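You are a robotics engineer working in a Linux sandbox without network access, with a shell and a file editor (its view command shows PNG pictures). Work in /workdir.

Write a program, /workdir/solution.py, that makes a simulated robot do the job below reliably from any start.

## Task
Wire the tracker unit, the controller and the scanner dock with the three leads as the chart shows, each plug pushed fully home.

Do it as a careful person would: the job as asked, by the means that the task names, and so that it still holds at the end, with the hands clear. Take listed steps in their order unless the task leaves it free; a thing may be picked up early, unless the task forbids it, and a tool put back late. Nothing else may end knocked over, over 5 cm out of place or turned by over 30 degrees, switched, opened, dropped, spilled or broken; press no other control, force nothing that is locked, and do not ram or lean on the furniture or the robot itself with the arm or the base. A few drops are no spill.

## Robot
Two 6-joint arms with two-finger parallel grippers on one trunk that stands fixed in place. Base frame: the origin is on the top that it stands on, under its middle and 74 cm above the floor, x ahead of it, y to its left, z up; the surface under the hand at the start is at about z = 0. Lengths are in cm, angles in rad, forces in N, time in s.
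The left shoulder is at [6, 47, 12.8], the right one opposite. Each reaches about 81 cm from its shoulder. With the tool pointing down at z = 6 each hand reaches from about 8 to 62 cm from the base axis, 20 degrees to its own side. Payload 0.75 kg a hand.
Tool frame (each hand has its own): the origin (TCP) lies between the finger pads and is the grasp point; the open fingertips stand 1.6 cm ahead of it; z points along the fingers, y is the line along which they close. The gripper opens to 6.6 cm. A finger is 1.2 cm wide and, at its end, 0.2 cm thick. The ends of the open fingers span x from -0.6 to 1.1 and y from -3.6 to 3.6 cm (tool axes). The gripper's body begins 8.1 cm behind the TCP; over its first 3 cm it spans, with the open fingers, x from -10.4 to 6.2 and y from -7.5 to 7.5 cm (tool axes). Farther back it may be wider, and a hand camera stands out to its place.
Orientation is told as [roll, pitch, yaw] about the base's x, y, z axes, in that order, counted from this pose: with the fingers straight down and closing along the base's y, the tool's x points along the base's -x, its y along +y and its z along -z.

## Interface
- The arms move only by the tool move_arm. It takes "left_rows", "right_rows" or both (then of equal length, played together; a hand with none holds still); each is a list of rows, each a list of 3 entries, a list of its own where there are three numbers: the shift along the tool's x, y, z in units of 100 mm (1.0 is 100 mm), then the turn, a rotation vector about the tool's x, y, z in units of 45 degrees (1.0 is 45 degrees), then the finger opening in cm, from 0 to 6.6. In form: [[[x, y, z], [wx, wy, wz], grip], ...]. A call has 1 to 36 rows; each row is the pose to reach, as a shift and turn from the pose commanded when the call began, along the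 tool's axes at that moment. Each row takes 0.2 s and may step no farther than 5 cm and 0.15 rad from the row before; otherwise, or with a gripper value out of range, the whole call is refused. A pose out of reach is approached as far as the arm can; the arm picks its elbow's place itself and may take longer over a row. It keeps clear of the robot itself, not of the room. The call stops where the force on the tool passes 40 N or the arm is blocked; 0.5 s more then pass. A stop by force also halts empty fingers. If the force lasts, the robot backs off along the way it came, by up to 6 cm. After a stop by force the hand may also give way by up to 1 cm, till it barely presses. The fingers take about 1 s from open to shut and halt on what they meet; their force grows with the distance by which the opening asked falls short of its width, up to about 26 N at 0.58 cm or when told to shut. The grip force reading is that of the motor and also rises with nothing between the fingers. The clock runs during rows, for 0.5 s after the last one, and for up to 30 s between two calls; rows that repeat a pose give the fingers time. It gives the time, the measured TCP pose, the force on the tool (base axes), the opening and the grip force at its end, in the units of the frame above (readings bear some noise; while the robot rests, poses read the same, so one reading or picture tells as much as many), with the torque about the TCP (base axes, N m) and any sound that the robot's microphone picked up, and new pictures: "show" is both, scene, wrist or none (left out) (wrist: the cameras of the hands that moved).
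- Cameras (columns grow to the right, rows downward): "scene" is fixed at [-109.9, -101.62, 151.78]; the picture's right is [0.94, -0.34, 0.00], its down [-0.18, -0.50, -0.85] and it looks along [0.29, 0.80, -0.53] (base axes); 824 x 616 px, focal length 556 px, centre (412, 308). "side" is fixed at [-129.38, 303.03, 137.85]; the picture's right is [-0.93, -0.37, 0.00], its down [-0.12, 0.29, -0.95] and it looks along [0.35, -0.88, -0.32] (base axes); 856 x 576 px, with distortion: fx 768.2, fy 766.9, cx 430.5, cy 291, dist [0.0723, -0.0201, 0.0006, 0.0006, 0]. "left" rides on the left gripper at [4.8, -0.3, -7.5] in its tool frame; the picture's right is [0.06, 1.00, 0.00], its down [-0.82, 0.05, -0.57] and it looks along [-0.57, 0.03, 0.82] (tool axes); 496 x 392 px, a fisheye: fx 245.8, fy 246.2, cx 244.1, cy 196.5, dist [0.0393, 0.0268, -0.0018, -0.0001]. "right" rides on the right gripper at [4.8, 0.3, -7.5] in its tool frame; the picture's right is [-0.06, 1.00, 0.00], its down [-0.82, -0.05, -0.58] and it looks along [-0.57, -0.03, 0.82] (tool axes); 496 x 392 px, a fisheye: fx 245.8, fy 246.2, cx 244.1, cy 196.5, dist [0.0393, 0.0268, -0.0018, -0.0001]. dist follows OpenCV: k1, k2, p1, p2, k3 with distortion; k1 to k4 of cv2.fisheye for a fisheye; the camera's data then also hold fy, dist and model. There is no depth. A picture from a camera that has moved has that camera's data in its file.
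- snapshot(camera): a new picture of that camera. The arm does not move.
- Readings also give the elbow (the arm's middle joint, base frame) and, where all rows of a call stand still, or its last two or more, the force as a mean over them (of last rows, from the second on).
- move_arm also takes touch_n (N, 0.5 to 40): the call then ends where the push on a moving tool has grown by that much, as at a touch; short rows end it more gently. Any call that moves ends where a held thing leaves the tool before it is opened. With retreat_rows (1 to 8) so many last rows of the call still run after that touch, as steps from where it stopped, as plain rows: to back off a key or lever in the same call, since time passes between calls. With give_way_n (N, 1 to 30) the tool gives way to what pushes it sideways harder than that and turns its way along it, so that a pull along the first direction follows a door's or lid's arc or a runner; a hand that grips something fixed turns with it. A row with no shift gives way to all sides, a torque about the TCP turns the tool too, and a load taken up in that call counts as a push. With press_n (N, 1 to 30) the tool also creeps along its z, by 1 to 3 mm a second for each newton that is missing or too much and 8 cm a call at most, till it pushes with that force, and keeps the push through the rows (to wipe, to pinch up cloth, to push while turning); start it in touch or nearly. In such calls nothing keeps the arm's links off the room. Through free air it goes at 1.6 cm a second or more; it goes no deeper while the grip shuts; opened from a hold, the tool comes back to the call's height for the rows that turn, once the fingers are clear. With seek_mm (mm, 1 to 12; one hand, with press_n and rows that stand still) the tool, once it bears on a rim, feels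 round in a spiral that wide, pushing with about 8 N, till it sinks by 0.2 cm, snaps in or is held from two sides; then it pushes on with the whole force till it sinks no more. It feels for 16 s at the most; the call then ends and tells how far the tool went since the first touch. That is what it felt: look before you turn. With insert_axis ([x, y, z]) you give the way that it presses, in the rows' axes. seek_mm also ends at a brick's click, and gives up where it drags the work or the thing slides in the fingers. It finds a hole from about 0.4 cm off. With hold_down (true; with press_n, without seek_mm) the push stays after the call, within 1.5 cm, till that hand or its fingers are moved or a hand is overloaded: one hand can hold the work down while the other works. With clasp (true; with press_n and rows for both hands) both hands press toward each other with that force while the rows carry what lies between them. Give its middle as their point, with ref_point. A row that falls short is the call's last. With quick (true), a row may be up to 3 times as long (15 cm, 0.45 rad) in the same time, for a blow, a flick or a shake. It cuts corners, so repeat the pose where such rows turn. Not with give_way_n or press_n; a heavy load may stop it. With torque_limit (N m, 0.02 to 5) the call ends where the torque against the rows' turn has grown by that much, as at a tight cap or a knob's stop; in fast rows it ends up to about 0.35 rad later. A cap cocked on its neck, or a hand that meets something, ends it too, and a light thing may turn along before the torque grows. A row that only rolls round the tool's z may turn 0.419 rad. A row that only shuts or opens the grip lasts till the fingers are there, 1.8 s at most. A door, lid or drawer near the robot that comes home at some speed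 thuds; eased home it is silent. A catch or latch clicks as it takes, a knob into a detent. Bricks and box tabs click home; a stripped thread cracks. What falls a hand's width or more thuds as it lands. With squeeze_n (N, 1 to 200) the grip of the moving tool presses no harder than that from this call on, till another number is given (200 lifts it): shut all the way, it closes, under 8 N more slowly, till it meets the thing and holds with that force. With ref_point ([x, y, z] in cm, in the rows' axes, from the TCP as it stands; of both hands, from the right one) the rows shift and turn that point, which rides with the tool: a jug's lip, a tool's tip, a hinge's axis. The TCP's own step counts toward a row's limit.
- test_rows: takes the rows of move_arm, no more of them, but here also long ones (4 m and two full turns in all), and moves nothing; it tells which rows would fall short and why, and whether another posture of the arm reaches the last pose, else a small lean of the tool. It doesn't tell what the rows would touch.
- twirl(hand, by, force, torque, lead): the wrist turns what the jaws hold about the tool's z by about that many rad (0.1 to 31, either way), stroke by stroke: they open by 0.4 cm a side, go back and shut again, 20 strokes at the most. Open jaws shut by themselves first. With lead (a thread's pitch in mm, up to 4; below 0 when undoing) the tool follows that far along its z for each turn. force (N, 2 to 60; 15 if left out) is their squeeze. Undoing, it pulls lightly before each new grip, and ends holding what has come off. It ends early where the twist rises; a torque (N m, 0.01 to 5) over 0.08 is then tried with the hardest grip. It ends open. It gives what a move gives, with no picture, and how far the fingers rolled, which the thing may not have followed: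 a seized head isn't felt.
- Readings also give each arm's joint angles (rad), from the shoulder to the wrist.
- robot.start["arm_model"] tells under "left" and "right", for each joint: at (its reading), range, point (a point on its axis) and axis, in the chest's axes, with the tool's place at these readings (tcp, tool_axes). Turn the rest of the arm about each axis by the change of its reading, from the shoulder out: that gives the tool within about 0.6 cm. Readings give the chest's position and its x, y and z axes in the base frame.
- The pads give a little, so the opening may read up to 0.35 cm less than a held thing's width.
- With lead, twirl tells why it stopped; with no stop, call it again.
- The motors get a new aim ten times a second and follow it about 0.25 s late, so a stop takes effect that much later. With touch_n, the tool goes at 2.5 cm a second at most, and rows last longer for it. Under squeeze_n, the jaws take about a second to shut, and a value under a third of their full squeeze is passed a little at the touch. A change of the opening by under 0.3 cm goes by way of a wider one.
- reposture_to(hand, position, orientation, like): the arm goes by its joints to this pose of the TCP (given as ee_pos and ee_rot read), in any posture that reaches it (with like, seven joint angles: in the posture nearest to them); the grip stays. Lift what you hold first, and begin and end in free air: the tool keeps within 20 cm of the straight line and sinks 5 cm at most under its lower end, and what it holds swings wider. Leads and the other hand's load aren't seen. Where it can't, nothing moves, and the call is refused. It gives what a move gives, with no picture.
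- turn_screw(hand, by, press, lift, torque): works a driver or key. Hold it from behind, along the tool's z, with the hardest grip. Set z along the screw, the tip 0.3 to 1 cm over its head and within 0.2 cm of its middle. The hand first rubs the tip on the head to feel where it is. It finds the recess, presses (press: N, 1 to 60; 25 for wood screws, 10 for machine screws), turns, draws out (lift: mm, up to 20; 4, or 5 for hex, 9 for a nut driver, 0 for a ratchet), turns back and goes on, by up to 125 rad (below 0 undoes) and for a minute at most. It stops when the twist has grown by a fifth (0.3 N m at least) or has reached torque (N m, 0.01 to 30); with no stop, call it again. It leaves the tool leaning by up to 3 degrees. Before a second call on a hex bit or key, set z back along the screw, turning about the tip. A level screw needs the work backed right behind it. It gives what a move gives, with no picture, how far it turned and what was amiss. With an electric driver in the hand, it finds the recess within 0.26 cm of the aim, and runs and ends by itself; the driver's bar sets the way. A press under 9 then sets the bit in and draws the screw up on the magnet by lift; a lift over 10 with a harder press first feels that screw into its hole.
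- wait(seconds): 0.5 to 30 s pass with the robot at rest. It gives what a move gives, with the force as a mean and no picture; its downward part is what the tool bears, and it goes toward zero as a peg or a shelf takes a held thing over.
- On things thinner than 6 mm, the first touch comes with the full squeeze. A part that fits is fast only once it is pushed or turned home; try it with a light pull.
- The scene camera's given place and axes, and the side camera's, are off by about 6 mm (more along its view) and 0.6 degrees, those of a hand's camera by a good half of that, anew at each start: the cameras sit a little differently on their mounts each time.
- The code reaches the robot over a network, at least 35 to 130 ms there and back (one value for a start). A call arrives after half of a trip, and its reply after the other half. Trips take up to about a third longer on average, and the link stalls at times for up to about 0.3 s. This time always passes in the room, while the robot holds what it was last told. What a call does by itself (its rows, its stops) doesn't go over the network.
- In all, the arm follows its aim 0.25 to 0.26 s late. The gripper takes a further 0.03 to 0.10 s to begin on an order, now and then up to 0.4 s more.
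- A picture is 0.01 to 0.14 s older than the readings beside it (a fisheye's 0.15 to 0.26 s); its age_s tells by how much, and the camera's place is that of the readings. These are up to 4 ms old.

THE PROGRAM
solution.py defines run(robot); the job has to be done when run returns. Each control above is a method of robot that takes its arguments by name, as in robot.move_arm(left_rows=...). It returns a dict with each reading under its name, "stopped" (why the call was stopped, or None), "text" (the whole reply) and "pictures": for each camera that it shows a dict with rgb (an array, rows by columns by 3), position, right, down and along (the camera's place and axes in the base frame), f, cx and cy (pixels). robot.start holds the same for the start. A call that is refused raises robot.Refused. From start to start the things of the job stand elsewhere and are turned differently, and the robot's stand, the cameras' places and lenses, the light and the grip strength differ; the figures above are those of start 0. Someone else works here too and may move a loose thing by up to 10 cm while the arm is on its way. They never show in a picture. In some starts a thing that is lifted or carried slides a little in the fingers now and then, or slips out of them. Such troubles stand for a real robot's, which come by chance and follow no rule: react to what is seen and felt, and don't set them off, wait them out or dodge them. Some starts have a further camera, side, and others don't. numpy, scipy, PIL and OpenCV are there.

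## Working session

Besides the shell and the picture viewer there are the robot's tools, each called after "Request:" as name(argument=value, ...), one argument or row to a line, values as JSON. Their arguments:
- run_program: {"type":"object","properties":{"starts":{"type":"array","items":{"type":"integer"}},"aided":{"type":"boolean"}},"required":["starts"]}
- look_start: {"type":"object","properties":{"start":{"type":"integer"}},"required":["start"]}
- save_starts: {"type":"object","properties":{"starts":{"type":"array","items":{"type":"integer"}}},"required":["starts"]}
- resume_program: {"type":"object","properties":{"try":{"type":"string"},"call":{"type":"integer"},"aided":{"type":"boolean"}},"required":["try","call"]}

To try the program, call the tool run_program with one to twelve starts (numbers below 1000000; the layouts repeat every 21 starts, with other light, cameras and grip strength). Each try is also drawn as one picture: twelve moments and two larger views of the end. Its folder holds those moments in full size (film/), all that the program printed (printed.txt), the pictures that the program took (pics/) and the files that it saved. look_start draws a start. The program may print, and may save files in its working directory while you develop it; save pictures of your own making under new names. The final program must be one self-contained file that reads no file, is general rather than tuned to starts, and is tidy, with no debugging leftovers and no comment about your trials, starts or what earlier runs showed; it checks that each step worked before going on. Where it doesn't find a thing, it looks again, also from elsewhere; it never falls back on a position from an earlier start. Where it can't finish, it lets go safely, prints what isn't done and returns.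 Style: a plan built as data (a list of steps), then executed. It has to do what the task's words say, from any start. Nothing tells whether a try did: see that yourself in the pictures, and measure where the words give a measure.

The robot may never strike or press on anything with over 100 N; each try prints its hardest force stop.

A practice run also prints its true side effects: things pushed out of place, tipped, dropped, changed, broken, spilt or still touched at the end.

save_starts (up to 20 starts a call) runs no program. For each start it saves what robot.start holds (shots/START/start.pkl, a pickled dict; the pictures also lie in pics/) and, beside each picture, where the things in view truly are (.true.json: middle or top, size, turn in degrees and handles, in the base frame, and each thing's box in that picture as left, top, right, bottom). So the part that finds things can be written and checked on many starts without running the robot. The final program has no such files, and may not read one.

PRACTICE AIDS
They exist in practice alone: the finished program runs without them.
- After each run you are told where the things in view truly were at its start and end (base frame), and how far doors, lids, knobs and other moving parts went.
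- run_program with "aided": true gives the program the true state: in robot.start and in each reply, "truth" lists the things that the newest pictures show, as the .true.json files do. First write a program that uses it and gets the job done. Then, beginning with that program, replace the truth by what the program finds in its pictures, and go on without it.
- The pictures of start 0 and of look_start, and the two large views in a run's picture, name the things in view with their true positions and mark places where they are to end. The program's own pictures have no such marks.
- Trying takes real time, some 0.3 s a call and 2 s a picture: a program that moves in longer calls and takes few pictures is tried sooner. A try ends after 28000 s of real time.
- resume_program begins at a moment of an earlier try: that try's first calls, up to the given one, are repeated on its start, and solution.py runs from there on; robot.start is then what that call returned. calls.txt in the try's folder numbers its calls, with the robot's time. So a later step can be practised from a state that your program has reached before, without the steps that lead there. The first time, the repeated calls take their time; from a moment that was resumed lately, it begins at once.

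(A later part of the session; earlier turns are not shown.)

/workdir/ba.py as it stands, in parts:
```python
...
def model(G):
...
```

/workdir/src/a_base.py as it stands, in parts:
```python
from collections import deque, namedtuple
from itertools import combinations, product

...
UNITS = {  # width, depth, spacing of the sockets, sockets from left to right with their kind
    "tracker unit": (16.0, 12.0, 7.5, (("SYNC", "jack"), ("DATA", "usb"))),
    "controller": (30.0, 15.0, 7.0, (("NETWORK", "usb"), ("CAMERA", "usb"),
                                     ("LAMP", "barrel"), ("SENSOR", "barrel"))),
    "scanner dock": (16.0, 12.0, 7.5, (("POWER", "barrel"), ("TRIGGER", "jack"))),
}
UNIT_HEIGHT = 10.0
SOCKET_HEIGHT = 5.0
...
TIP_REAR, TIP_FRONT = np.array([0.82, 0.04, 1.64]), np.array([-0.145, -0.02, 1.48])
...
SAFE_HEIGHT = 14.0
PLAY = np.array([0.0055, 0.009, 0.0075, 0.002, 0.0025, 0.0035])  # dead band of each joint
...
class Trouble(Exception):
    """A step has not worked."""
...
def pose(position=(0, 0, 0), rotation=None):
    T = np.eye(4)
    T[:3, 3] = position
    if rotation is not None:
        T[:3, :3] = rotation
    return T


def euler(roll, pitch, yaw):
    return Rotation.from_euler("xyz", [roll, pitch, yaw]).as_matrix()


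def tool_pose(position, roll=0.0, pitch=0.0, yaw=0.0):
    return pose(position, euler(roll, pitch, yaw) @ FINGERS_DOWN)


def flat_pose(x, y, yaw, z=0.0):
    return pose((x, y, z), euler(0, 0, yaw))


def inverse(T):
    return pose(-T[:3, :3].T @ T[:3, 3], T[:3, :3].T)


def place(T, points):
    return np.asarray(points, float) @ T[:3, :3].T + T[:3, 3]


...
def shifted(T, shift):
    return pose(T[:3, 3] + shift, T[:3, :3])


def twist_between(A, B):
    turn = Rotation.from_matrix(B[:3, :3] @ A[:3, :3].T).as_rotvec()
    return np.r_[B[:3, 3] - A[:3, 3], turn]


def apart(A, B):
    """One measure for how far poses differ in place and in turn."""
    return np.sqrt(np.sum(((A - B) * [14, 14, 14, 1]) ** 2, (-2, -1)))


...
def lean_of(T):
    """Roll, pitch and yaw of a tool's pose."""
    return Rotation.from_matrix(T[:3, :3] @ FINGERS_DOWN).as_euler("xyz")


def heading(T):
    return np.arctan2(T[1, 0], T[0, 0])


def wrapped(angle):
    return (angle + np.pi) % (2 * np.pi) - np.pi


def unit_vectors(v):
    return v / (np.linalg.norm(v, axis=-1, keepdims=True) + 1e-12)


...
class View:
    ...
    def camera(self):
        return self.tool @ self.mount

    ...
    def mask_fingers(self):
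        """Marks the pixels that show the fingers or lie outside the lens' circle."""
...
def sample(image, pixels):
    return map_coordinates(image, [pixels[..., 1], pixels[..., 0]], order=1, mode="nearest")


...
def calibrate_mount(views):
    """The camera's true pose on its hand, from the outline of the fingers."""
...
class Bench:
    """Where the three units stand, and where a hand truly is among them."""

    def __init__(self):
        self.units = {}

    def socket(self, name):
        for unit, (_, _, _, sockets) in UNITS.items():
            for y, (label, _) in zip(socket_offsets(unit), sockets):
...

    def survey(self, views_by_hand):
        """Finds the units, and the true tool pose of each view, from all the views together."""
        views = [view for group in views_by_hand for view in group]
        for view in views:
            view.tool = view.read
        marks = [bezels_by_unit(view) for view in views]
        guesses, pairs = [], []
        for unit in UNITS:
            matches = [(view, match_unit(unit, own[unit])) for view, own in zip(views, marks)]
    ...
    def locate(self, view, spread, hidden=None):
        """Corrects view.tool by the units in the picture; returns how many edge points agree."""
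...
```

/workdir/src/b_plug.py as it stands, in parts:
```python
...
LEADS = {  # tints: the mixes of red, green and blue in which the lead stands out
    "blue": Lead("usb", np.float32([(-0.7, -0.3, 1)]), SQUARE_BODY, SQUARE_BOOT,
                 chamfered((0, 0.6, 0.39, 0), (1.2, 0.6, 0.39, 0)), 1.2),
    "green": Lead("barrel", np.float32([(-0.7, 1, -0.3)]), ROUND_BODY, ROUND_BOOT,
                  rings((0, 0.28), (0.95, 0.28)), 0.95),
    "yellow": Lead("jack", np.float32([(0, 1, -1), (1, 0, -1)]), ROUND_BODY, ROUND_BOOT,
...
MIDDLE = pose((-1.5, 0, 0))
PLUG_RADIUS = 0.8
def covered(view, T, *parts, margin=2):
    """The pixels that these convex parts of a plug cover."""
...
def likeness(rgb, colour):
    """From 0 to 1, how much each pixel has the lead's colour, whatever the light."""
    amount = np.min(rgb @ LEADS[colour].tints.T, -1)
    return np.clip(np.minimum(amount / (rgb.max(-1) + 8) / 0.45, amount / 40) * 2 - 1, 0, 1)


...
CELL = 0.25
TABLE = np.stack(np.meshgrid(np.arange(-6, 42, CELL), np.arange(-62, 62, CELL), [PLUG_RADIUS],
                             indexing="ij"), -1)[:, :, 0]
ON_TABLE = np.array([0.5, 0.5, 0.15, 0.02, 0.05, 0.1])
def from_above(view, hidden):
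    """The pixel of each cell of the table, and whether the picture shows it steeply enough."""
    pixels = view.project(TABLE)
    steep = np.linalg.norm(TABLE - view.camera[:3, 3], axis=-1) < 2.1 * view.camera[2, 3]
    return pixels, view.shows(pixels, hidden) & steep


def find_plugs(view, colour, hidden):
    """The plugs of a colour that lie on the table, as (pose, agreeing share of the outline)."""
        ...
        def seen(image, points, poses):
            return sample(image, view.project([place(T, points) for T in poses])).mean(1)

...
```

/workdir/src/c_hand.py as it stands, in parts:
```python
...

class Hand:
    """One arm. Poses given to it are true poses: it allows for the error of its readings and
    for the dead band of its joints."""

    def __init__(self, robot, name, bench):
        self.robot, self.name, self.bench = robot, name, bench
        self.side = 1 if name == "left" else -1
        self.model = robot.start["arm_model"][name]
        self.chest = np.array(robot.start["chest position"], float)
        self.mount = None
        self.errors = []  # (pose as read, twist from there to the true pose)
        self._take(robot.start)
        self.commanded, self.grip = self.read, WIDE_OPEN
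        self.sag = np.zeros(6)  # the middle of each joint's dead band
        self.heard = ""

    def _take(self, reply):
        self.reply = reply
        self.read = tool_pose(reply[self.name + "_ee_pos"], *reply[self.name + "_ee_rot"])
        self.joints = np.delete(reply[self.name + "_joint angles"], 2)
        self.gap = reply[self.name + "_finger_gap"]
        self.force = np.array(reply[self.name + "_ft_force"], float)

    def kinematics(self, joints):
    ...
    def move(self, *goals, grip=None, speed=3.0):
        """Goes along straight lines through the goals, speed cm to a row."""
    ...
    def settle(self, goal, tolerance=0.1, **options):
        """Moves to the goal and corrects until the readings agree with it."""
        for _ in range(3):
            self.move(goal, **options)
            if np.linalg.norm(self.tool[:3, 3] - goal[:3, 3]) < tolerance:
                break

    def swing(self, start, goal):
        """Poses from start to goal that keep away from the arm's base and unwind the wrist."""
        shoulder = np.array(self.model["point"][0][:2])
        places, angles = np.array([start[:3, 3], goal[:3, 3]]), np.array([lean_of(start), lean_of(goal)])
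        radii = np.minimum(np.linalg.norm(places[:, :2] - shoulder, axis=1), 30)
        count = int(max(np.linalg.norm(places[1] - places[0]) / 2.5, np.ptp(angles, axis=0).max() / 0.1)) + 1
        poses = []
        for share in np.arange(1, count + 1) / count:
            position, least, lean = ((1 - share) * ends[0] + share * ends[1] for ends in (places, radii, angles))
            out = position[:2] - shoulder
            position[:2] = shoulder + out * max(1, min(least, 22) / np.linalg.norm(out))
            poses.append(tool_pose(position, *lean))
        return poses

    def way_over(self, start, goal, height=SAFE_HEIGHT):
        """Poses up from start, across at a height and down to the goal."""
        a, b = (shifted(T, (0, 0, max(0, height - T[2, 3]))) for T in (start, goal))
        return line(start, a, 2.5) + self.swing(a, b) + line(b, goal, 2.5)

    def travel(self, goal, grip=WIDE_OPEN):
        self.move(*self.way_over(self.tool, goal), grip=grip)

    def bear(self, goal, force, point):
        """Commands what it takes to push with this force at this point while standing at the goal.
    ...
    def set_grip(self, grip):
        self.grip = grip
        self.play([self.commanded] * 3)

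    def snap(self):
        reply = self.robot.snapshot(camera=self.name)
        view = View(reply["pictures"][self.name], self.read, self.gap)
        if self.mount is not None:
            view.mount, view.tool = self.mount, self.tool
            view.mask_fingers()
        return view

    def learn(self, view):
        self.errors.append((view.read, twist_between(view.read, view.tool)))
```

View /tmp/b.png

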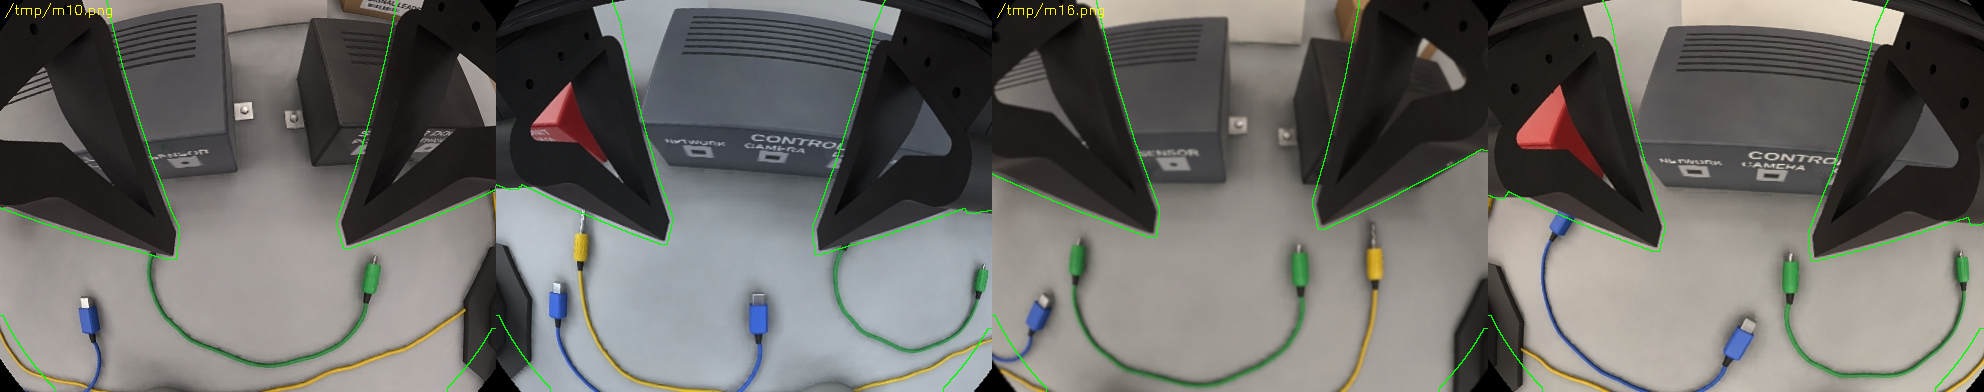

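```bash
cd /workdir; python3 - <<'E'
s=open('src/a_base.py').read()
s=s.replace('''    def __init__(self):
        self.units = {}

''','''    def __init__(self):
        self.units = {}
        self.plugged = {}  # socket: colour of the plug in it

''')
s=s.replace('''    def survey(self, views_by_hand):''','''    def clearance(self, poses, points):
        """The least distance from the units and their plugs to points that ride on these poses."""
        world = np.concatenate([place(T, points) for T in poses])
        boxes = [(self.socket(name), (-2.7, 0, 0), (2.7, 0.9, 0.9)) for name in self.plugged]
        for unit, (width, depth, _, _) in UNITS.items():
            half = np.array([depth, width, UNIT_HEIGHT]) / 2
            boxes.append((self.units[unit], half * [1, 0, 1], half))
        return min(np.linalg.norm(np.maximum(np.abs(place(inverse(T), world) - middle) - half, 0), axis=1).min()
                   for T, middle, half in boxes)

    def survey(self, views_by_hand):''')
open('src/a_base.py','w').write(s)
s=open('src/c_hand.py').read()
s=s.replace('''class Hand:
''','''def hand_points(gap):
    """Points on the fingers and on the lower end of the gripper's body, in the tool's axes."""
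    tips = np.array([(x, y, z) for x, _, z in (TIP_REAR, TIP_FRONT) for y in (0, 0.25)])
    roots = np.array([(x, y, -8.1) for x in (2.8, -3.6) for y in (0.7, 3.4)])
    finger = np.linspace(tips, roots, 20).reshape(-1, 3) + [0, gap / 2, 0]
    body = list(product(np.linspace(-10.4, 6.2, 10), np.linspace(-7.5, 7.5, 9), (-8.1, -11.1)))
    return np.r_[finger, finger * [1, -1, 1], body]


class Hand:
''')
s=s.replace('''    def __init__(self, robot, name, bench):
        self.robot, self.name, self.bench = robot, name, bench
''','''    def __init__(self, robot, name):
        self.robot, self.name = robot, name
''')
s=s.replace('''        self.mount = None
''','''        self.shoulder = np.array(self.model["point"][0][:2]) + self.chest[:2]
        self.rest = tool_pose((24, 38 * self.side, 25))
        self.mount = None
''')
s=s.replace('''        shoulder = np.array(self.model["point"][0][:2])
''','')
s=s.replace("places[:, :2] - shoulder","places[:, :2] - self.shoulder").replace("position[:2] - shoulder","position[:2] - self.shoulder").replace("= shoulder + out","= self.shoulder + out")
s=s.replace('''        self.reply = reply
''','').replace('''        self.force = np.array(reply[self.name + "_ft_force"], float)
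''','')
s=s.replace('''    def swing(self, start, goal):''','''    def radius(self, T):
        return np.linalg.norm(T[:2, 3] - self.shoulder)

    def swing(self, start, goal):''')
s=s.replace("radii = np.minimum(np.linalg.norm(places[:, :2] - self.shoulder, axis=1), 30)","radii = np.minimum([self.radius(start), self.radius(goal)], 30)")
open('src/c_hand.py','w').write(s)
E
cat > src/d_job.py <<'E'
# --------------------------------------------------------------------------------------- job

PAD = np.array([0.3, 0.0, 1.0])  # the place between the pads that holds a plug's axis
HAND_SPREAD = np.array([0.3, 0.3, 0.3, 0.015, 0.015, 0.015])
IN_HAND = np.array([0.5, 0.15, 0.5, 0.03, 0.2, 0.05])
IN_SOCKET = np.array([0.6, 0.08, 0.08, 0.03, 0.05, 0.05])
AIM_OFFSETS = ((0, 0), (0, 0), (0, 0.15), (0, -0.15), (0.15, 0), (-0.15, 0), (0, 0.28), (0, -0.28))
GREATEST_PUSH = 24.0

# tool: the tool's pose in the plug's axes; spot: where to lay the plug down for a better grasp,
# or None if this one takes it to its socket.
Grasp = namedtuple("Grasp", "hand tool along opening spot")


def grasp_pose(pitch, along, turn=0.0):
    """The tool's pose, in a plug's axes, that pinches it at this place along its axis."""
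    T = tool_pose((0, 0, 0), 0, pitch, turn)
    return shifted(T, (along, 0, 0) - place(T, PAD))


WORKING_GRASP = grasp_pose(-0.3, -1.7)


def lying(T):
    """A plug's pose without its roll and with only a little pitch."""
    return pose(T[:3, 3], euler(0, np.clip(-np.arcsin(T[2, 0]), -0.15, 0.15), heading(T)))


class Job:
    def __init__(self, robot):
        self.bench = Bench()
        self.hands = [Hand(robot, "left"), Hand(robot, "right")]
        self.hand = self.hands[1]  # the hand at work
        self.wiring = {}  # socket: colour
        self.seen = {}  # socket: where its plug was last seen
        self.clutter = {colour: np.zeros(TABLE.shape[:2]) for colour in LEADS}
        self.hold = None  # the pose of the held plug in the tool's axes

    # ---- looking

    def use(self, hand):
        if hand is not self.hand:
            self.hand.travel(self.hand.rest)
        self.hand = hand

    def masked(self, view):
        """The pixels taken up by the fingers and by the plugs in the sockets."""
        hidden = view.hidden
        for name, colour in self.bench.plugged.items():
            hidden = hidden | covered(view, self.bench.socket(name), LEADS[colour].body, LEADS[colour].boot)
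        return hidden

    def look(self):
        view = self.hand.snap()
        if self.bench.locate(view, HAND_SPREAD, self.masked(view)):
            self.hand.learn(view)
        return view

    def survey(self):
        """Calibrates the hand cameras and finds the units."""
        groups = [[] for _ in self.hands]
        for x, z, pitch, places in ((21, 17, -0.58, (36, 20, 4)), (19, 15, -0.55, (28, 12, -2)),
                                    (22, 19, -0.5, (41, 24, 8))):
            for hand, views in zip(self.hands, groups):
                self.use(hand)
                for y in places:
                    hand.travel(tool_pose((x, y * hand.side, z), 0, pitch))
                    views.append(hand.snap())
                hand.travel(tool_pose((18, 20 * hand.side, 18), 0, 0.2))
                hand.mount = calibrate_mount(views + [hand.snap()])
                for view in views:
                    view.mount = hand.mount
                    view.mask_fingers()
            try:
                self.bench.survey(groups)
            except Trouble as trouble:
                print("looking again:", trouble)
                continue
            for hand, views in zip(self.hands, groups):
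                for view in views:
                    hand.learn(view)
            return
        raise Trouble("the units are not found")

    def read_chart(self):
        self.wiring = {"DATA": "blue", "CAMERA": "blue", "SENSOR": "green", "POWER": "green",
                       "SYNC": "yellow", "TRIGGER": "yellow"}

    def note_leads(self, view, colour):
        """Notes where cables lie, and returns the loose plugs of a colour in the picture."""
        hidden = self.masked(view)
        pixels, shown = from_above(view, hidden)
        for other in LEADS:
            self.clutter[other][shown] = sample(likeness(view.smooth, other), pixels[shown])
        return find_plugs(view, colour, hidden)

    def search(self, colours, attempt=0):
        """Looks over the whole table and gives each empty socket a loose plug of its lead."""
        sightings = {colour: [] for colour in colours}
        x, z, pitch, places = ((21, 19, 0.3, (42, 14)), (27, 16, 0.2, (52, 32, 8)),
                               (16, 22, 0.45, (28, 6)))[attempt]
        for hand in sorted(self.hands, key=lambda hand: hand is not self.hand):
            self.use(hand)
            for y in places:
                hand.travel(tool_pose((x, y * hand.side, z), 0, pitch))
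                view = self.look()
                for colour in colours:
                    sightings[colour] += [(share - 0.02 * np.linalg.norm(T[:3, 3] - view.camera[:3, 3]), T)
                                          for T, share in self.note_leads(view, colour)]
        for colour in colours:
            plugs = []
            for _, T in sorted(sightings[colour], key=lambda sighting: -sighting[0]):
                if all(np.linalg.norm(T[:2, 3] - other[:2, 3]) > 6 for other in plugs):
                    plugs.append(T)
            empty = [name for name in self.wiring if self.wiring[name] == colour and name not in self.bench.plugged]
            for name in empty:
                self.seen.pop(name, None)
            pairs = [list(zip(names, chosen)) for count in (min(len(empty), len(plugs)),)
                     for names in permutations(empty, count) for chosen in [plugs[:count]]]
            self.seen.update(min(pairs, key=lambda pairing: sum(
                np.sum((self.bench.socket(name)[:2, 3] - T[:2, 3]) ** 2) for name, T in pairing)))

    def hands_for(self, name):
        """The hands, the one nearer to the socket first."""
        return sorted(self.hands, key=lambda hand: hand.radius(self.bench.socket(name)))

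    def nearest_plug(self, name, view, limit):
        plugs = [T for T, _ in self.note_leads(view, self.wiring[name])]
        distances = [np.linalg.norm(T[:2, 3] - self.seen[name][:2, 3]) for T in plugs]
        return lying(plugs[np.argmin(distances)]) if plugs and min(distances) < limit else None

    def find(self, name):
        """Looks down on the loose plug for a socket, searching for it if it has gone."""
        for attempt in range(4):
            if name in self.seen:
                above = tool_pose((*(self.seen[name] @ MIDDLE)[:2, 3] + (3, 0), SAFE_HEIGHT), 0, 0.2)
                self.use(min(self.hands_for(name), key=lambda hand: max(hand.radius(above), 52)))
                out = above[:2, 3] - self.hand.shoulder
                above[:2, 3] += out * max(0, 19 / np.linalg.norm(out) - 1)
                above[0, 3] = max(above[0, 3], np.sqrt(max(0, 13 ** 2 - above[1, 3] ** 2)))
                self.hand.travel(above)
                plug = self.nearest_plug(name, self.look(), 14)
                if plug is not None:
                    self.seen[name] = plug
                    return plug
            if attempt < 3:
                self.search([self.wiring[name]], attempt)
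        raise Trouble("the plug is not found")

    def see_held(self, name):
        """Measures how the plug lies in the fingers; returns its tip's pose in the socket's axes."""
        hand, colour = self.hand, self.wiring[name]
        lead, view = LEADS[colour], hand.snap()
        guess = view.tool @ self.hold
        for slid in (0, -0.7, 0.7):
            plug, share = fit_plug(view, colour, guess @ pose((slid, 0, 0)), IN_HAND, pinched=True)
            if share > 0.7:
                break
        else:
            raise Trouble("the plug is not seen in the fingers")
        hold = inverse(view.tool) @ plug
        up = unit_vectors(np.cross(hold[:3, 0], (0, 1, 0)))
        self.hold = pose(hold[:3, 3], np.array([hold[:3, 0], np.cross(up, hold[:3, 0]), up]).T)
        if self.bench.locate(view, HAND_SPREAD, self.masked(view) | covered(view, plug, lead.body, lead.pin, lead.boot)):
            hand.learn(view)
        self.seen[name] = view.tool @ self.hold
        return inverse(self.bench.socket(name)) @ self.seen[name] @ pose((lead.length, 0, 0))

    # ---- planning

    def littered(self, plug, xs, ys, colours=LEADS):
        """The share of these places, in a plug's axes, where a lead lies."""
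        cells = (place(plug, list(product(xs, ys, [0])))[:, :2] - TABLE[0, 0, :2]) / CELL
        return np.mean(np.max([sample(self.clutter[colour], cells[:, ::-1]) for colour in colours], 0))

    def hindrance(self, plug, along, opening):
        """How much lies where the fingers would come down and close."""
        ys = np.arange(1.3 if along > -3.1 else 0.9, opening / 2 + 0.6, 0.2)
        return self.littered(plug, along + np.linspace(-0.8, 0.8, 7), np.r_[ys, -ys])

    def fits(self, tool, opening, margin=0.6):
        """Whether the open hand can come down to this pose without touching a unit."""
        return self.bench.clearance([shifted(tool, (0, 0, z)) for z in (0, 2, 4, 6, 8)], hand_points(opening)) > margin

    def reaches(self, hand, *tools):
        poses = [hand.tool]
        for tool in tools:
            poses += hand.way_over(poses[-1], tool, SAFE_HEIGHT if len(poses) == 1 else 8)
        return hand.reaches(poses[1:])

    def choose_spot(self, name, plug, hand, tool):
        """A free place where this grasp can lay the plug and the working grasp can take it."""
        socket, inserter = self.bench.socket(name), self.hands_for(name)[0]
        others = [colour for colour in LEADS if colour != self.wiring[name]]
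        spots = []
        for x, y, turn in product(np.arange(-20, -5, 2.0), np.arange(-18, 19, 2.0), (0, 0.4, -0.4, 0.9, -0.9)):
            spot = socket @ flat_pose(x, y, turn, PLUG_RADIUS - SOCKET_HEIGHT)
            taking, way = spot @ WORKING_GRASP, np.linalg.norm(spot[:2, 3] - plug[:2, 3])
            if 21 < inserter.radius(taking) < 54 and np.linalg.norm(taking[:2, 3]) > 14 and way > 2.5:
                litter = self.littered(spot, np.arange(-4, 2, 0.5), np.arange(-2.5, 2.6, 0.5), others)
                cost = 0.3 * way + 0.2 * np.hypot(x + 10, y) + 2 * abs(turn) + 60 * litter
                spots.append((cost + 2 * abs(wrapped(heading(spot) - heading(plug))), spot))
        usable = (spot for _, spot in sorted(spots, key=lambda entry: entry[0])
                  if self.fits(spot @ tool, 3.5, 1.2) and self.fits(spot @ WORKING_GRASP, 4, 1.5))
        for spot in islice(usable, 0, 24, 3):
            if self.reaches(hand, plug @ tool, spot @ tool) and self.reaches(inserter, spot @ WORKING_GRASP):
                return spot
        return None

    def choose_grasp(self, name, plug, patient):
        """The best way to take a plug: straight to its socket, or else to a better place."""
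        socket, options = self.bench.socket(name), []
        for along, opening in product((-1.7, -2.1, -1.35, -0.7, -2.7, -3.7, -5.0), (4.0, 2.9)):
            hindrance = self.hindrance(plug, along, opening)
            options.append((abs(along + 1.7) + (4 - opening) / 2 + 100 * hindrance, hindrance, along, opening))
        options.sort()
        for _, hindrance, along, opening in options:
            tool = grasp_pose(-0.3, along)
            if hindrance < 0.03 and -2.2 < along < -1.3 and self.fits(plug @ tool, opening):
                for hand in self.hands_for(name):
                    if hand.radius(socket) < 57 and self.reaches(hand, plug @ tool @ pose((0.4, 0, 0)), socket @ tool):
                        return Grasp(hand, tool, along, opening, None)
                break
        _, hindrance, along, opening = options[0]
        if patient and (hindrance >= 0.03 or not -2.2 < along < -1.3):
            raise Trouble("a cable lies in the way")
        hands = [hand for hand in sorted(self.hands, key=lambda hand: hand.radius(plug)) if hand.radius(plug) < 60]
        for turn, pitch, hand in product((0, np.pi), (-0.3, -0.1, 0.1, 0.3, 0.45, 0.6, -0.5), hands):
            tool = grasp_pose(pitch, along, turn)
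            if self.fits(plug @ tool, opening) and self.reaches(hand, plug @ tool @ pose((0.4, 0, 0))):
                spot = self.choose_spot(name, plug, hand, tool)
                if spot is not None:
                    return Grasp(hand, tool, along, opening, spot)
        raise Trouble("no hand can take the plug where it lies")

    # ---- moving plugs

    def approach(self, name, grasp):
        """Brings the open fingers down round the plug. False if it turns out to lie elsewhere."""
        hand, plug = grasp.hand, self.seen[name]
        self.use(hand)
        hand.travel(shifted(plug @ grasp.tool, (0, 0, 7)), grasp.opening)
        for height, limit in ((3, 3.0), (0, 1.0)):
            found = self.nearest_plug(name, self.look(), 14)
            if found is None:
                return False
            self.seen[name] = found
            if apart(found, plug) > limit + 3 or not self.fits(found @ grasp.tool, grasp.opening, 0.3):
                return False
            plug = found
            hand.settle(shifted(plug @ grasp.tool, (0, 0, height)), speed=1.5)
        return self.centre(name, grasp.tool, ON_TABLE)

    def centre(self, name, tool, spread):
        """Corrects the open fingers' place round the plug by sight."""
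        hand = self.hand
        for _ in range(3):
            view = self.look()
            plug, share = fit_plug(view, self.wiring[name], self.seen[name], spread)
            if share < 0.5:
                return False
            self.seen[name] = lying(plug)
            goal = self.seen[name] @ tool
            if np.linalg.norm(goal[:3, 3] - view.tool[:3, 3]) < 0.17:
                break
            hand.settle(goal, speed=1.0)
        return True

    def pinch(self, tool):
        self.hand.set_grip(0)
        if self.hand.gap < 0.25:
            raise Trouble("the fingers closed on nothing")
        self.hold = inverse(tool)

    def carry(self, name, goal, height):
        """Takes the held plug to a pose of the tool, past the units and the plugs in them."""
        hand, lead = self.hand, LEADS[self.wiring[name]]
        points = np.r_[hand_points(hand.gap), place(self.hold, np.r_[lead.pin, lead.body][::3])]
        start = hand.tool
        margin = min(1.0, 0.8 * self.bench.clearance([start, goal], points))
        for level, back in product((height, 9, 11, SAFE_HEIGHT), (0, 4, 8)):
            via = shifted(start, (-back, 0, max(0, level - start[2, 3])))
            poses = hand.way_over(start, via, level) + hand.way_over(via, goal, level)
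            if self.bench.clearance(poses, points) > margin and hand.reaches(poses):
                hand.move(*poses)
                return
        raise Trouble("there is no free way for the plug")

    def lay_down(self, name, spot):
        hand = self.hand
        goal = spot @ inverse(self.hold)
        self.carry(name, shifted(goal, (0, 0, 2)), 4)
        self.look()
        hand.move(shifted(goal, (0, 0, 0.25)), speed=0.7)
        self.release(3.5)
        self.seen[name] = spot

    def release(self, opening):
        self.hold = None
        self.hand.set_grip(opening)

    def aim(self, name, depth, offset=(0, 0)):
        """The tool's pose that puts the held plug's tip this deep into the socket."""
        length = LEADS[self.wiring[name]].length
        return self.bench.socket(name) @ pose((depth - length, *offset)) @ inverse(self.hold)

    def push(self, name, depth, force, offset=(0, 0)):
        """Pushes along the socket's axis; the fingers swivel on the plug to stay off the unit."""
        hand, socket = self.hand, self.bench.socket(name)
        goal, points = self.aim(name, depth, offset), hand_points(hand.gap)
        for _ in range(10):
            if self.bench.clearance([goal], points) < 0.45:
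                goal = goal @ pose(PAD) @ pose(rotation=euler(0, -0.03, 0)) @ pose(-PAD)
        hand.bear(goal, force * socket[:3, 0], place(goal, PAD))
        return self.see_held(name)[0, 3]

    def well_held(self):
        pad = place(inverse(self.hold), PAD)
        slant = np.arccos(np.clip(self.hold[:3, 0] @ WORKING_GRASP[0, :3], -1, 1))
        return -2.7 < pad[0] < -1.1 and abs(pad[2]) < 0.7 and slant < 0.3

    def enter(self, name):
        """Aims the tip at the hole and pushes lightly until it is in. Returns how deep."""
        hand = self.hand
        self.see_held(name)
        for offset in AIM_OFFSETS:
            if not self.well_held():
                raise Trouble("the plug has shifted in the fingers")
            for _ in range(4):
                hand.settle(self.aim(name, -0.45, offset), speed=1.0)
                tip = self.see_held(name)
                if np.linalg.norm(tip[1:3, 3] - offset) < 0.11:
                    break
            hand.sag = np.clip(hand.sag, hand.lead() - PLAY, hand.lead() + PLAY)
            depth = self.push(name, 0.45, 1.5, offset)
            if depth < 0.25:
                depth = self.push(name, 0.35, 4.5, offset)
            if depth > 0.2:
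                return depth
            self.push(name, -0.7, 0, offset)
        raise Trouble("the plug does not find the hole")

    def drive_home(self, name, depth):
        """Pushes harder and harder until the plug snaps in, then lets go of it."""
        hand, length = self.hand, LEADS[self.wiring[name]].length
        force, snapped = 4.0, False
        for _ in range(24):
            before, depth = depth, self.push(name, min(depth + 0.4, length + 0.05), force)
            snapped |= "snap" in hand.heard
            if depth > length - 0.25 and (snapped or force > 18) or not self.well_held():
                break
            force += 3 * (depth - before < 0.2)
            if force > GREATEST_PUSH + 1:
                break
        depth = self.push(name, depth, 0)
        if depth < 0.5 * length:
            raise Trouble("the plug does not go in")
        self.release(3.2)
        return snapped or force > 18 and depth > length - 0.2

    def depth_short(self, name):
        """How far the plug stands out from its home in the socket; None if it is not there."""
        colour, socket, view = self.wiring[name], self.bench.socket(name), self.look()
        for out in np.arange(0, LEADS[colour].length, 0.8):
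            plug, share = fit_plug(view, colour, socket @ pose((-out, 0, 0)), IN_SOCKET)
            seat = (inverse(socket) @ plug)[:3, 3]
            if share > 0.6 and np.hypot(*seat[1:]) < 0.8:
                self.seen[name] = plug
                return -seat[0]
        return None

    def seat(self, name):
        """With the open hand at a socket: grasps the plug that sticks in it and pushes it home."""
        self.bench.plugged.pop(name, None)
        self.hand.settle(lying(self.seen[name]) @ WORKING_GRASP, speed=1.0)
        if not self.centre(name, WORKING_GRASP, IN_SOCKET):
            raise Trouble("the plug has left the socket")
        self.pinch(WORKING_GRASP)
        return self.drive_home(name, self.see_held(name)[0, 3])

    def confirm(self, name, pushed_home):
        """Sees that the plug is home, pushing it again if it is not, and lifts the hand."""
        for _ in range(4):
            short = self.depth_short(name)
            if short is None:
                break
            if pushed_home and short < 0.3:
                self.bench.plugged[name] = self.wiring[name]
                self.lift()
                return
            pushed_home = self.seat(name)
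        raise Trouble("the plug is not home")

    def lift(self):
        tool = self.hand.tool
        if tool[2, 3] < SAFE_HEIGHT - 1:
            near = self.bench.clearance([tool], hand_points(self.hand.gap)) < 1.5
            self.hand.move(shifted(tool, (-0.8 * near, 0, 3)),
                           shifted(tool, (-1.2 * near, 0, SAFE_HEIGHT - tool[2, 3])), speed=1.5)

    # ---- steps

    def connect(self, name, patient):
        for _ in range(6):
            grasp = self.choose_grasp(name, self.find(name), patient)
            if not self.approach(name, grasp):
                continue
            self.pinch(grasp.tool)
            self.hand.move(shifted(self.hand.tool, (0, 0, 1.2)), speed=0.4)
            if grasp.spot is not None:
                self.lay_down(name, grasp.spot)
                continue
            self.see_held(name)
            self.carry(name, self.aim(name, -1.8), 8)
            self.confirm(name, self.drive_home(name, self.enter(name)))
            return
        raise Trouble("the plug could not be taken")

    def check(self, name):
        self.use(self.hands_for(name)[0])
        self.hand.travel(shifted(self.bench.socket(name) @ WORKING_GRASP, (-2, 0, 6)), 4.0)
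        self.bench.plugged.pop(name, None)
        self.confirm(name, True)

    def let_go(self, name):
        """Lays down what the hand holds and lifts the hand clear."""
        hand = self.hand
        if self.hold is not None:
            self.seen[name] = hand.tool @ self.hold
        if self.hold is not None and hand.gap > 0.25:
            back = shifted(hand.tool, (-3 * (self.bench.clearance([hand.tool], hand_points(2)) < 6), 0, 0))
            try:
                hand.move(back, speed=0.7)
                plug = hand.tool @ self.hold
                spot = self.choose_spot(name, plug, hand, inverse(self.hold))
                self.lay_down(name, flat_pose(*plug[:2, 3], heading(plug), PLUG_RADIUS) if spot is None else spot)
            except Trouble as trouble:
                print("while laying the plug down:", trouble)
        self.release(max(hand.grip, 3.5))
        self.lift()

    def withdraw(self):
        for hand in self.hands:
            hand.travel(hand.rest)


# -------------------------------------------------------------------------------------- plan

Step = namedtuple("Step", "action socket tries")
TRIES = 5


def make_plan(job):
    """The steps. A plug that lies where another lead will hang goes first, the long lead last."""
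    sides = {colour: [job.bench.socket(name)[1, 3] for name in job.wiring if job.wiring[name] == colour]
             for colour in LEADS}
    longest = max(LEADS, key=lambda colour: np.ptp(sides[colour]))

    def covers(name, other):
        if other not in job.seen or job.wiring[other] == job.wiring[name]:
            return False
        x, y, _ = place(inverse(job.bench.socket(name)) @ job.seen[other], (-1.7, 0, 0))
        return -20 < x < 0 and abs(y) < 6

    waiting, order = list(job.wiring), []
    while waiting:
        order.append(min(waiting, key=lambda name: (any(covers(name, other) for other in waiting),
                                                    job.wiring[name] == longest)))
        waiting.remove(order[-1])
    return [Step(action, name, 0) for action in ("connect", "check") for name in order]


def execute(job, plan):
    """Runs the steps. One that fails is tried again after the other connections."""
    queue = deque(plan)
    while queue:
        action, name, tries = queue.popleft()
        try:
            if action == "connect":
                job.connect(name, patient=tries == 0)
            elif name in job.bench.plugged:
                job.check(name)
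        except Trouble as trouble:
            print(f"{action} {name}: {trouble}")
            job.let_go(name)
            if tries + 1 < TRIES:
                connections = [step for step in queue if step.action == "connect"]
                checks = [step for step in plan if step.action == "check"]
                queue = deque(connections + [Step("connect", name, tries + 1)] + checks)


def run(robot):
    job = Job(robot)
    try:
        job.survey()
        job.read_chart()
        job.search(LEADS)
        execute(job, make_plan(job))
        job.withdraw()
    except (Trouble, robot.Refused) as trouble:
        print("stopped:", trouble)
    missing = [name for name in job.wiring if name not in job.bench.plugged]
    print("not connected: " + ", ".join(missing) if missing else "all three leads are connected")
E
sed -i 's/from itertools import combinations, product/from itertools import combinations, islice, permutations, product/' src/a_base.py
cat > src/dbg.py <<'E'


import pickle, time, functools, traceback
np.set_printoptions(precision=2, suppress=True, linewidth=200)
def show(T): return np.r_[T[:3,3],np.degrees(Rotation.from_matrix(T[:3,:3]).as_euler('xyz'))]
def showt(T): return np.r_[T[:3,3],np.degrees(lean_of(T))]
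def deg(t): return np.r_[t[:3],np.degrees(t[3:])]
TR=open('trace.txt','w'); LOG=[]; VIEWS={}; JOB=[]
def ncall(): return len(LOG)
def tr(*a): print('%4d'%ncall(),*a,file=TR,flush=True)
class Logged:
    def __init__(s, robot): s.r=robot; s.start=robot.start; s.Refused=robot.Refused; s.last=robot.start
    def __getattr__(s, n):
        f=getattr(s.r,n)
        def g(**k):
            try: r=f(**k)
            except s.r.Refused as e:
                LOG.append((n,k,str(e))); tr('REFUSED',n,e); raise
            LOG.append((n,k,{a:b for a,b in r.items() if a!='pictures'}))
            if n=='move_arm':
                s.last=r
                if r.get('heard'): tr('   SOUND',r['heard'])
                if r['stopped']: tr('   STOPPED',r['stopped'])
                for l in r['text'].split('\n'):
                    if 'out of reach' in l: tr('   ',l[:60],'...',l[-90:])
            return r
        return g
def wrap(cls,name,post=None,pre=None):
    f=getattr(cls,name)
    def g(self,*a,**k):
        if pre: pre(self,*a,**k)
        r=f(self,*a,**k)
        if post: post(self,r,*a,**k)
        return r
    setattr(cls,name,g)
def keep(h,v):
    VIEWS[ncall()]=v; v.hand=h.name
wrap(Hand,'snap',keep)
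NLOC=[0]
wrap(Bench,'locate',lambda s,r,*a: NLOC.__setitem__(0,r))
QS=[0]; _fp=fit_plug
def fit_plug(*a,**k):
    r=_fp(*a,**k); QS[0]=r[1]; return r
def force(j): 
    l=j.hand.robot.last; return np.array(l.get(j.hand.name+'_mean force',l[j.hand.name+'_ft_force']))
wrap(Job,'survey',lambda j,r: tr('units',[show(T)[[0,1,5]] for T in j.bench.units.values()],[show(h.mount)[:3] for h in j.hands]))
wrap(Job,'read_chart',lambda j,r: tr('wiring',j.wiring))
wrap(Job,'search',lambda j,r,*a: tr('search',a[1:],{n:show(T)[[0,1,5]] for n,T in j.seen.items() if n not in j.bench.plugged}))
wrap(Job,'connect',pre=lambda j,n,*a,**k: tr('===== connect',n,a,k,'t=%.0f'%j.hand.robot.last['time_s']))
wrap(Job,'check',pre=lambda j,n: tr('===== check',n))
wrap(Job,'let_go',pre=lambda j,n: tr('===== let_go',n,traceback.format_exc().split('\n')[-2]))
wrap(Job,'nearest_plug',lambda j,r,*a: tr('  plug',None if r is None else show(r),'loc',NLOC[0],'tool',showt(j.hand.tool)))
wrap(Job,'choose_grasp',lambda j,g,n,p,*a: tr(' grasp',g.hand.name,showt(g.tool)[3:],g.along,g.opening,'hind %.2f'%j.hindrance(p,g.along,g.opening),None if g.spot is None else show(g.spot)[[0,1,5]]))
wrap(Job,'centre',lambda j,r,n,tool,*a: tr('  centre',r,show(j.seen[n]),'q %.2f'%QS[0],'off',deg(twist_between(j.hand.tool,j.seen[n]@tool)),'F',force(j)))
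wrap(Job,'pinch',lambda j,r,*a: tr('  pinch',j.hand.gap))
wrap(Job,'see_held',lambda j,t,n: tr('  held q %.2f loc %d pad'%(QS[0],NLOC[0]),place(inverse(j.hold),PAD),'rot',show(WORKING_GRASP@j.hold)[4:],'tip',show(t),'F',force(j),j.hand.gap))
wrap(Job,'push',pre=lambda j,n,*a: tr(' push',np.round(a[:2],2),*a[2:]))
wrap(Job,'depth_short',lambda j,r,n: tr('  short',r if r is None else round(r,2),'q %.2f loc %d'%(QS[0],NLOC[0]),show(inverse(j.bench.socket(n))@j.seen[n])))
wrap(Job,'lay_down',lambda j,r,*a: tr('  laid',showt(j.hand.tool),force(j)))
wrap(Job,'__init__',lambda j,r,*a: JOB.append(j))
_run=run
def run(robot):
    robot=Logged(robot)
    try: _run(robot)
    finally:
        for v in VIEWS.values():
            v.jpg=cv2.imencode('.jpg',v.rgb,[1,97])[1]; v.rgb=v.smooth=v.hidden=None
        pickle.dump((LOG,{k:v.__dict__ for k,v in VIEWS.items()},JOB[0].bench.units),open('log.pkl','wb'))
E
cat > mk.sh <<'E'
cat src/a_base.py src/b_plug.py src/c_hand.py src/d_job.py > solution.py
if [ "$1" != clean ]; then cat src/dbg.py >> solution.py; fi
if [ -n "$2" ]; then cat src/$2.py >> solution.py; fi
python3 -m py_compile solution.py
E
sh mk.sh
```

```text
(no output)
```

Request:
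run_program(
  starts=[5,7],
)

```text
start 5: the program ran to its end; ended at 474 s after 349 calls; force stops 0; side effects: none; picture: runs/014_start5/film.png
truly, at the start (base frame, cm): blue lead middle [11.8, 26.3, 0.3]; blue plug middle [23.5, 35.2, 0.8], turned -108.0 degrees; blue plug middle [16.3, 12.3, 0.8], turned -108.0 degrees; green lead middle [6.7, -11.0, 0.3]; green plug middle [18.5, -3.1, 0.8], turned -110.0 degrees; green plug middle [10.5, -24.7, 0.8], turned -111.0 degrees; yellow lead middle [5.4, 15.7, 0.3]; yellow plug middle [21.0, 52.7, 0.8], turned -90.0 degrees; yellow plug middle [20.9, -21.4, 0.8], turned -90.0 degrees; wiring chart middle [61.2, 5.8, 13.3], turned -89.0 degrees
truly, at the end (base frame, cm): blue lead middle [18.7, 20.5, 3.2]; blue plug middle [27.0, 32.5, 4.9], turned -90.0 degrees; blue plug middle [27.0, 8.5, 5.0], turned -90.0 degrees; green lead middle [17.8, -14.1, 2.5]; green plug middle [26.9, -5.5, 5.0], turned -90.0 degrees; green plug middle [26.9, -22.5, 5.0], turned -89.0 degrees; yellow lead middle [9.3, 16.0, 0.3]; yellow plug middle [21.0, 52.7, 0.8], turned -90.0 degrees; yellow plug middle [25.3, -26.8, 0.8], turned -120.0 degrees; lead carton middle [59.0, -37.0, 3.5], turned -96.0 degrees
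connect SYNC: no hand can take the plug where it lies
connect TRIGGER: there is no free way for the plug
while laying the plug down: there is no free way for the plug
connect SYNC: no hand can take the plug where it lies
connect TRIGGER: no hand can take the plug where it lies
connect SYNC: no hand can take the plug where it lies
connect TRIGGER: no hand can take the plug where it lies
connect SYNC: no hand can take the plug where it lies
connect TRIGGER: no hand can take the plug where it lies
connect SYNC: no hand can take the plug where it lies
connect TRIGGER: no hand can take the plug where it lies
not connected: SYNC, TRIGGER

start 7: the program ran to its end; ended at 489 s after 460 calls; force stops 0; side effects: none; picture: runs/014_start7/film.png
truly, at the start (base frame, cm): blue lead middle [6.3, 5.1, 0.3]; blue plug middle [19.8, 10.4, 0.8], turned -126.0 degrees; blue plug middle [6.8, -9.8, 0.8], turned -124.0 degrees; green lead middle [11.2, -13.3, 0.3]; green plug middle [21.4, -3.4, 0.8], turned -100.0 degrees; green plug middle [17.5, -26.1, 0.8], turned -100.0 degrees; yellow lead middle [7.4, -7.4, 0.3]; yellow plug middle [22.0, 29.9, 0.8], turned -87.0 degrees; yellow plug middle [23.4, -44.1, 0.8], turned -89.0 degrees
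truly, at the end (base frame, cm): blue lead middle [13.8, 11.0, 1.9]; blue plug middle [27.0, 22.5, 5.0], turned -90.0 degrees; blue plug middle [8.3, -6.5, 0.8], turned -167.0 degrees; green lead middle [17.5, -23.9, 2.7]; green plug middle [26.8, -15.5, 4.9], turned -92.0 degrees; green plug middle [26.8, -32.5, 4.8], turned -89.0 degrees; yellow lead middle [10.1, -6.6, 0.7]; yellow plug middle [27.9, 30.0, 5.0], turned -90.0 degrees; yellow plug middle [23.4, -44.1, 0.8], turned -91.0 degrees; lead carton middle [59.0, -47.0, 3.5], turned -96.0 degrees
connect CAMERA: a cable lies in the way
connect TRIGGER: no hand can take the plug where it lies
connect CAMERA: no hand can take the plug where it lies
connect TRIGGER: no hand can take the plug where it lies
connect CAMERA: no hand can take the plug where it lies
connect TRIGGER: no hand can take the plug where it lies
connect CAMERA: no hand can take the plug where it lies
connect TRIGGER: no hand can take the plug where it lies
connect CAMERA: no hand can take the plug where it lies
connect TRIGGER: no hand can take the plug where it lies
not connected: CAMERA, TRIGGER
```

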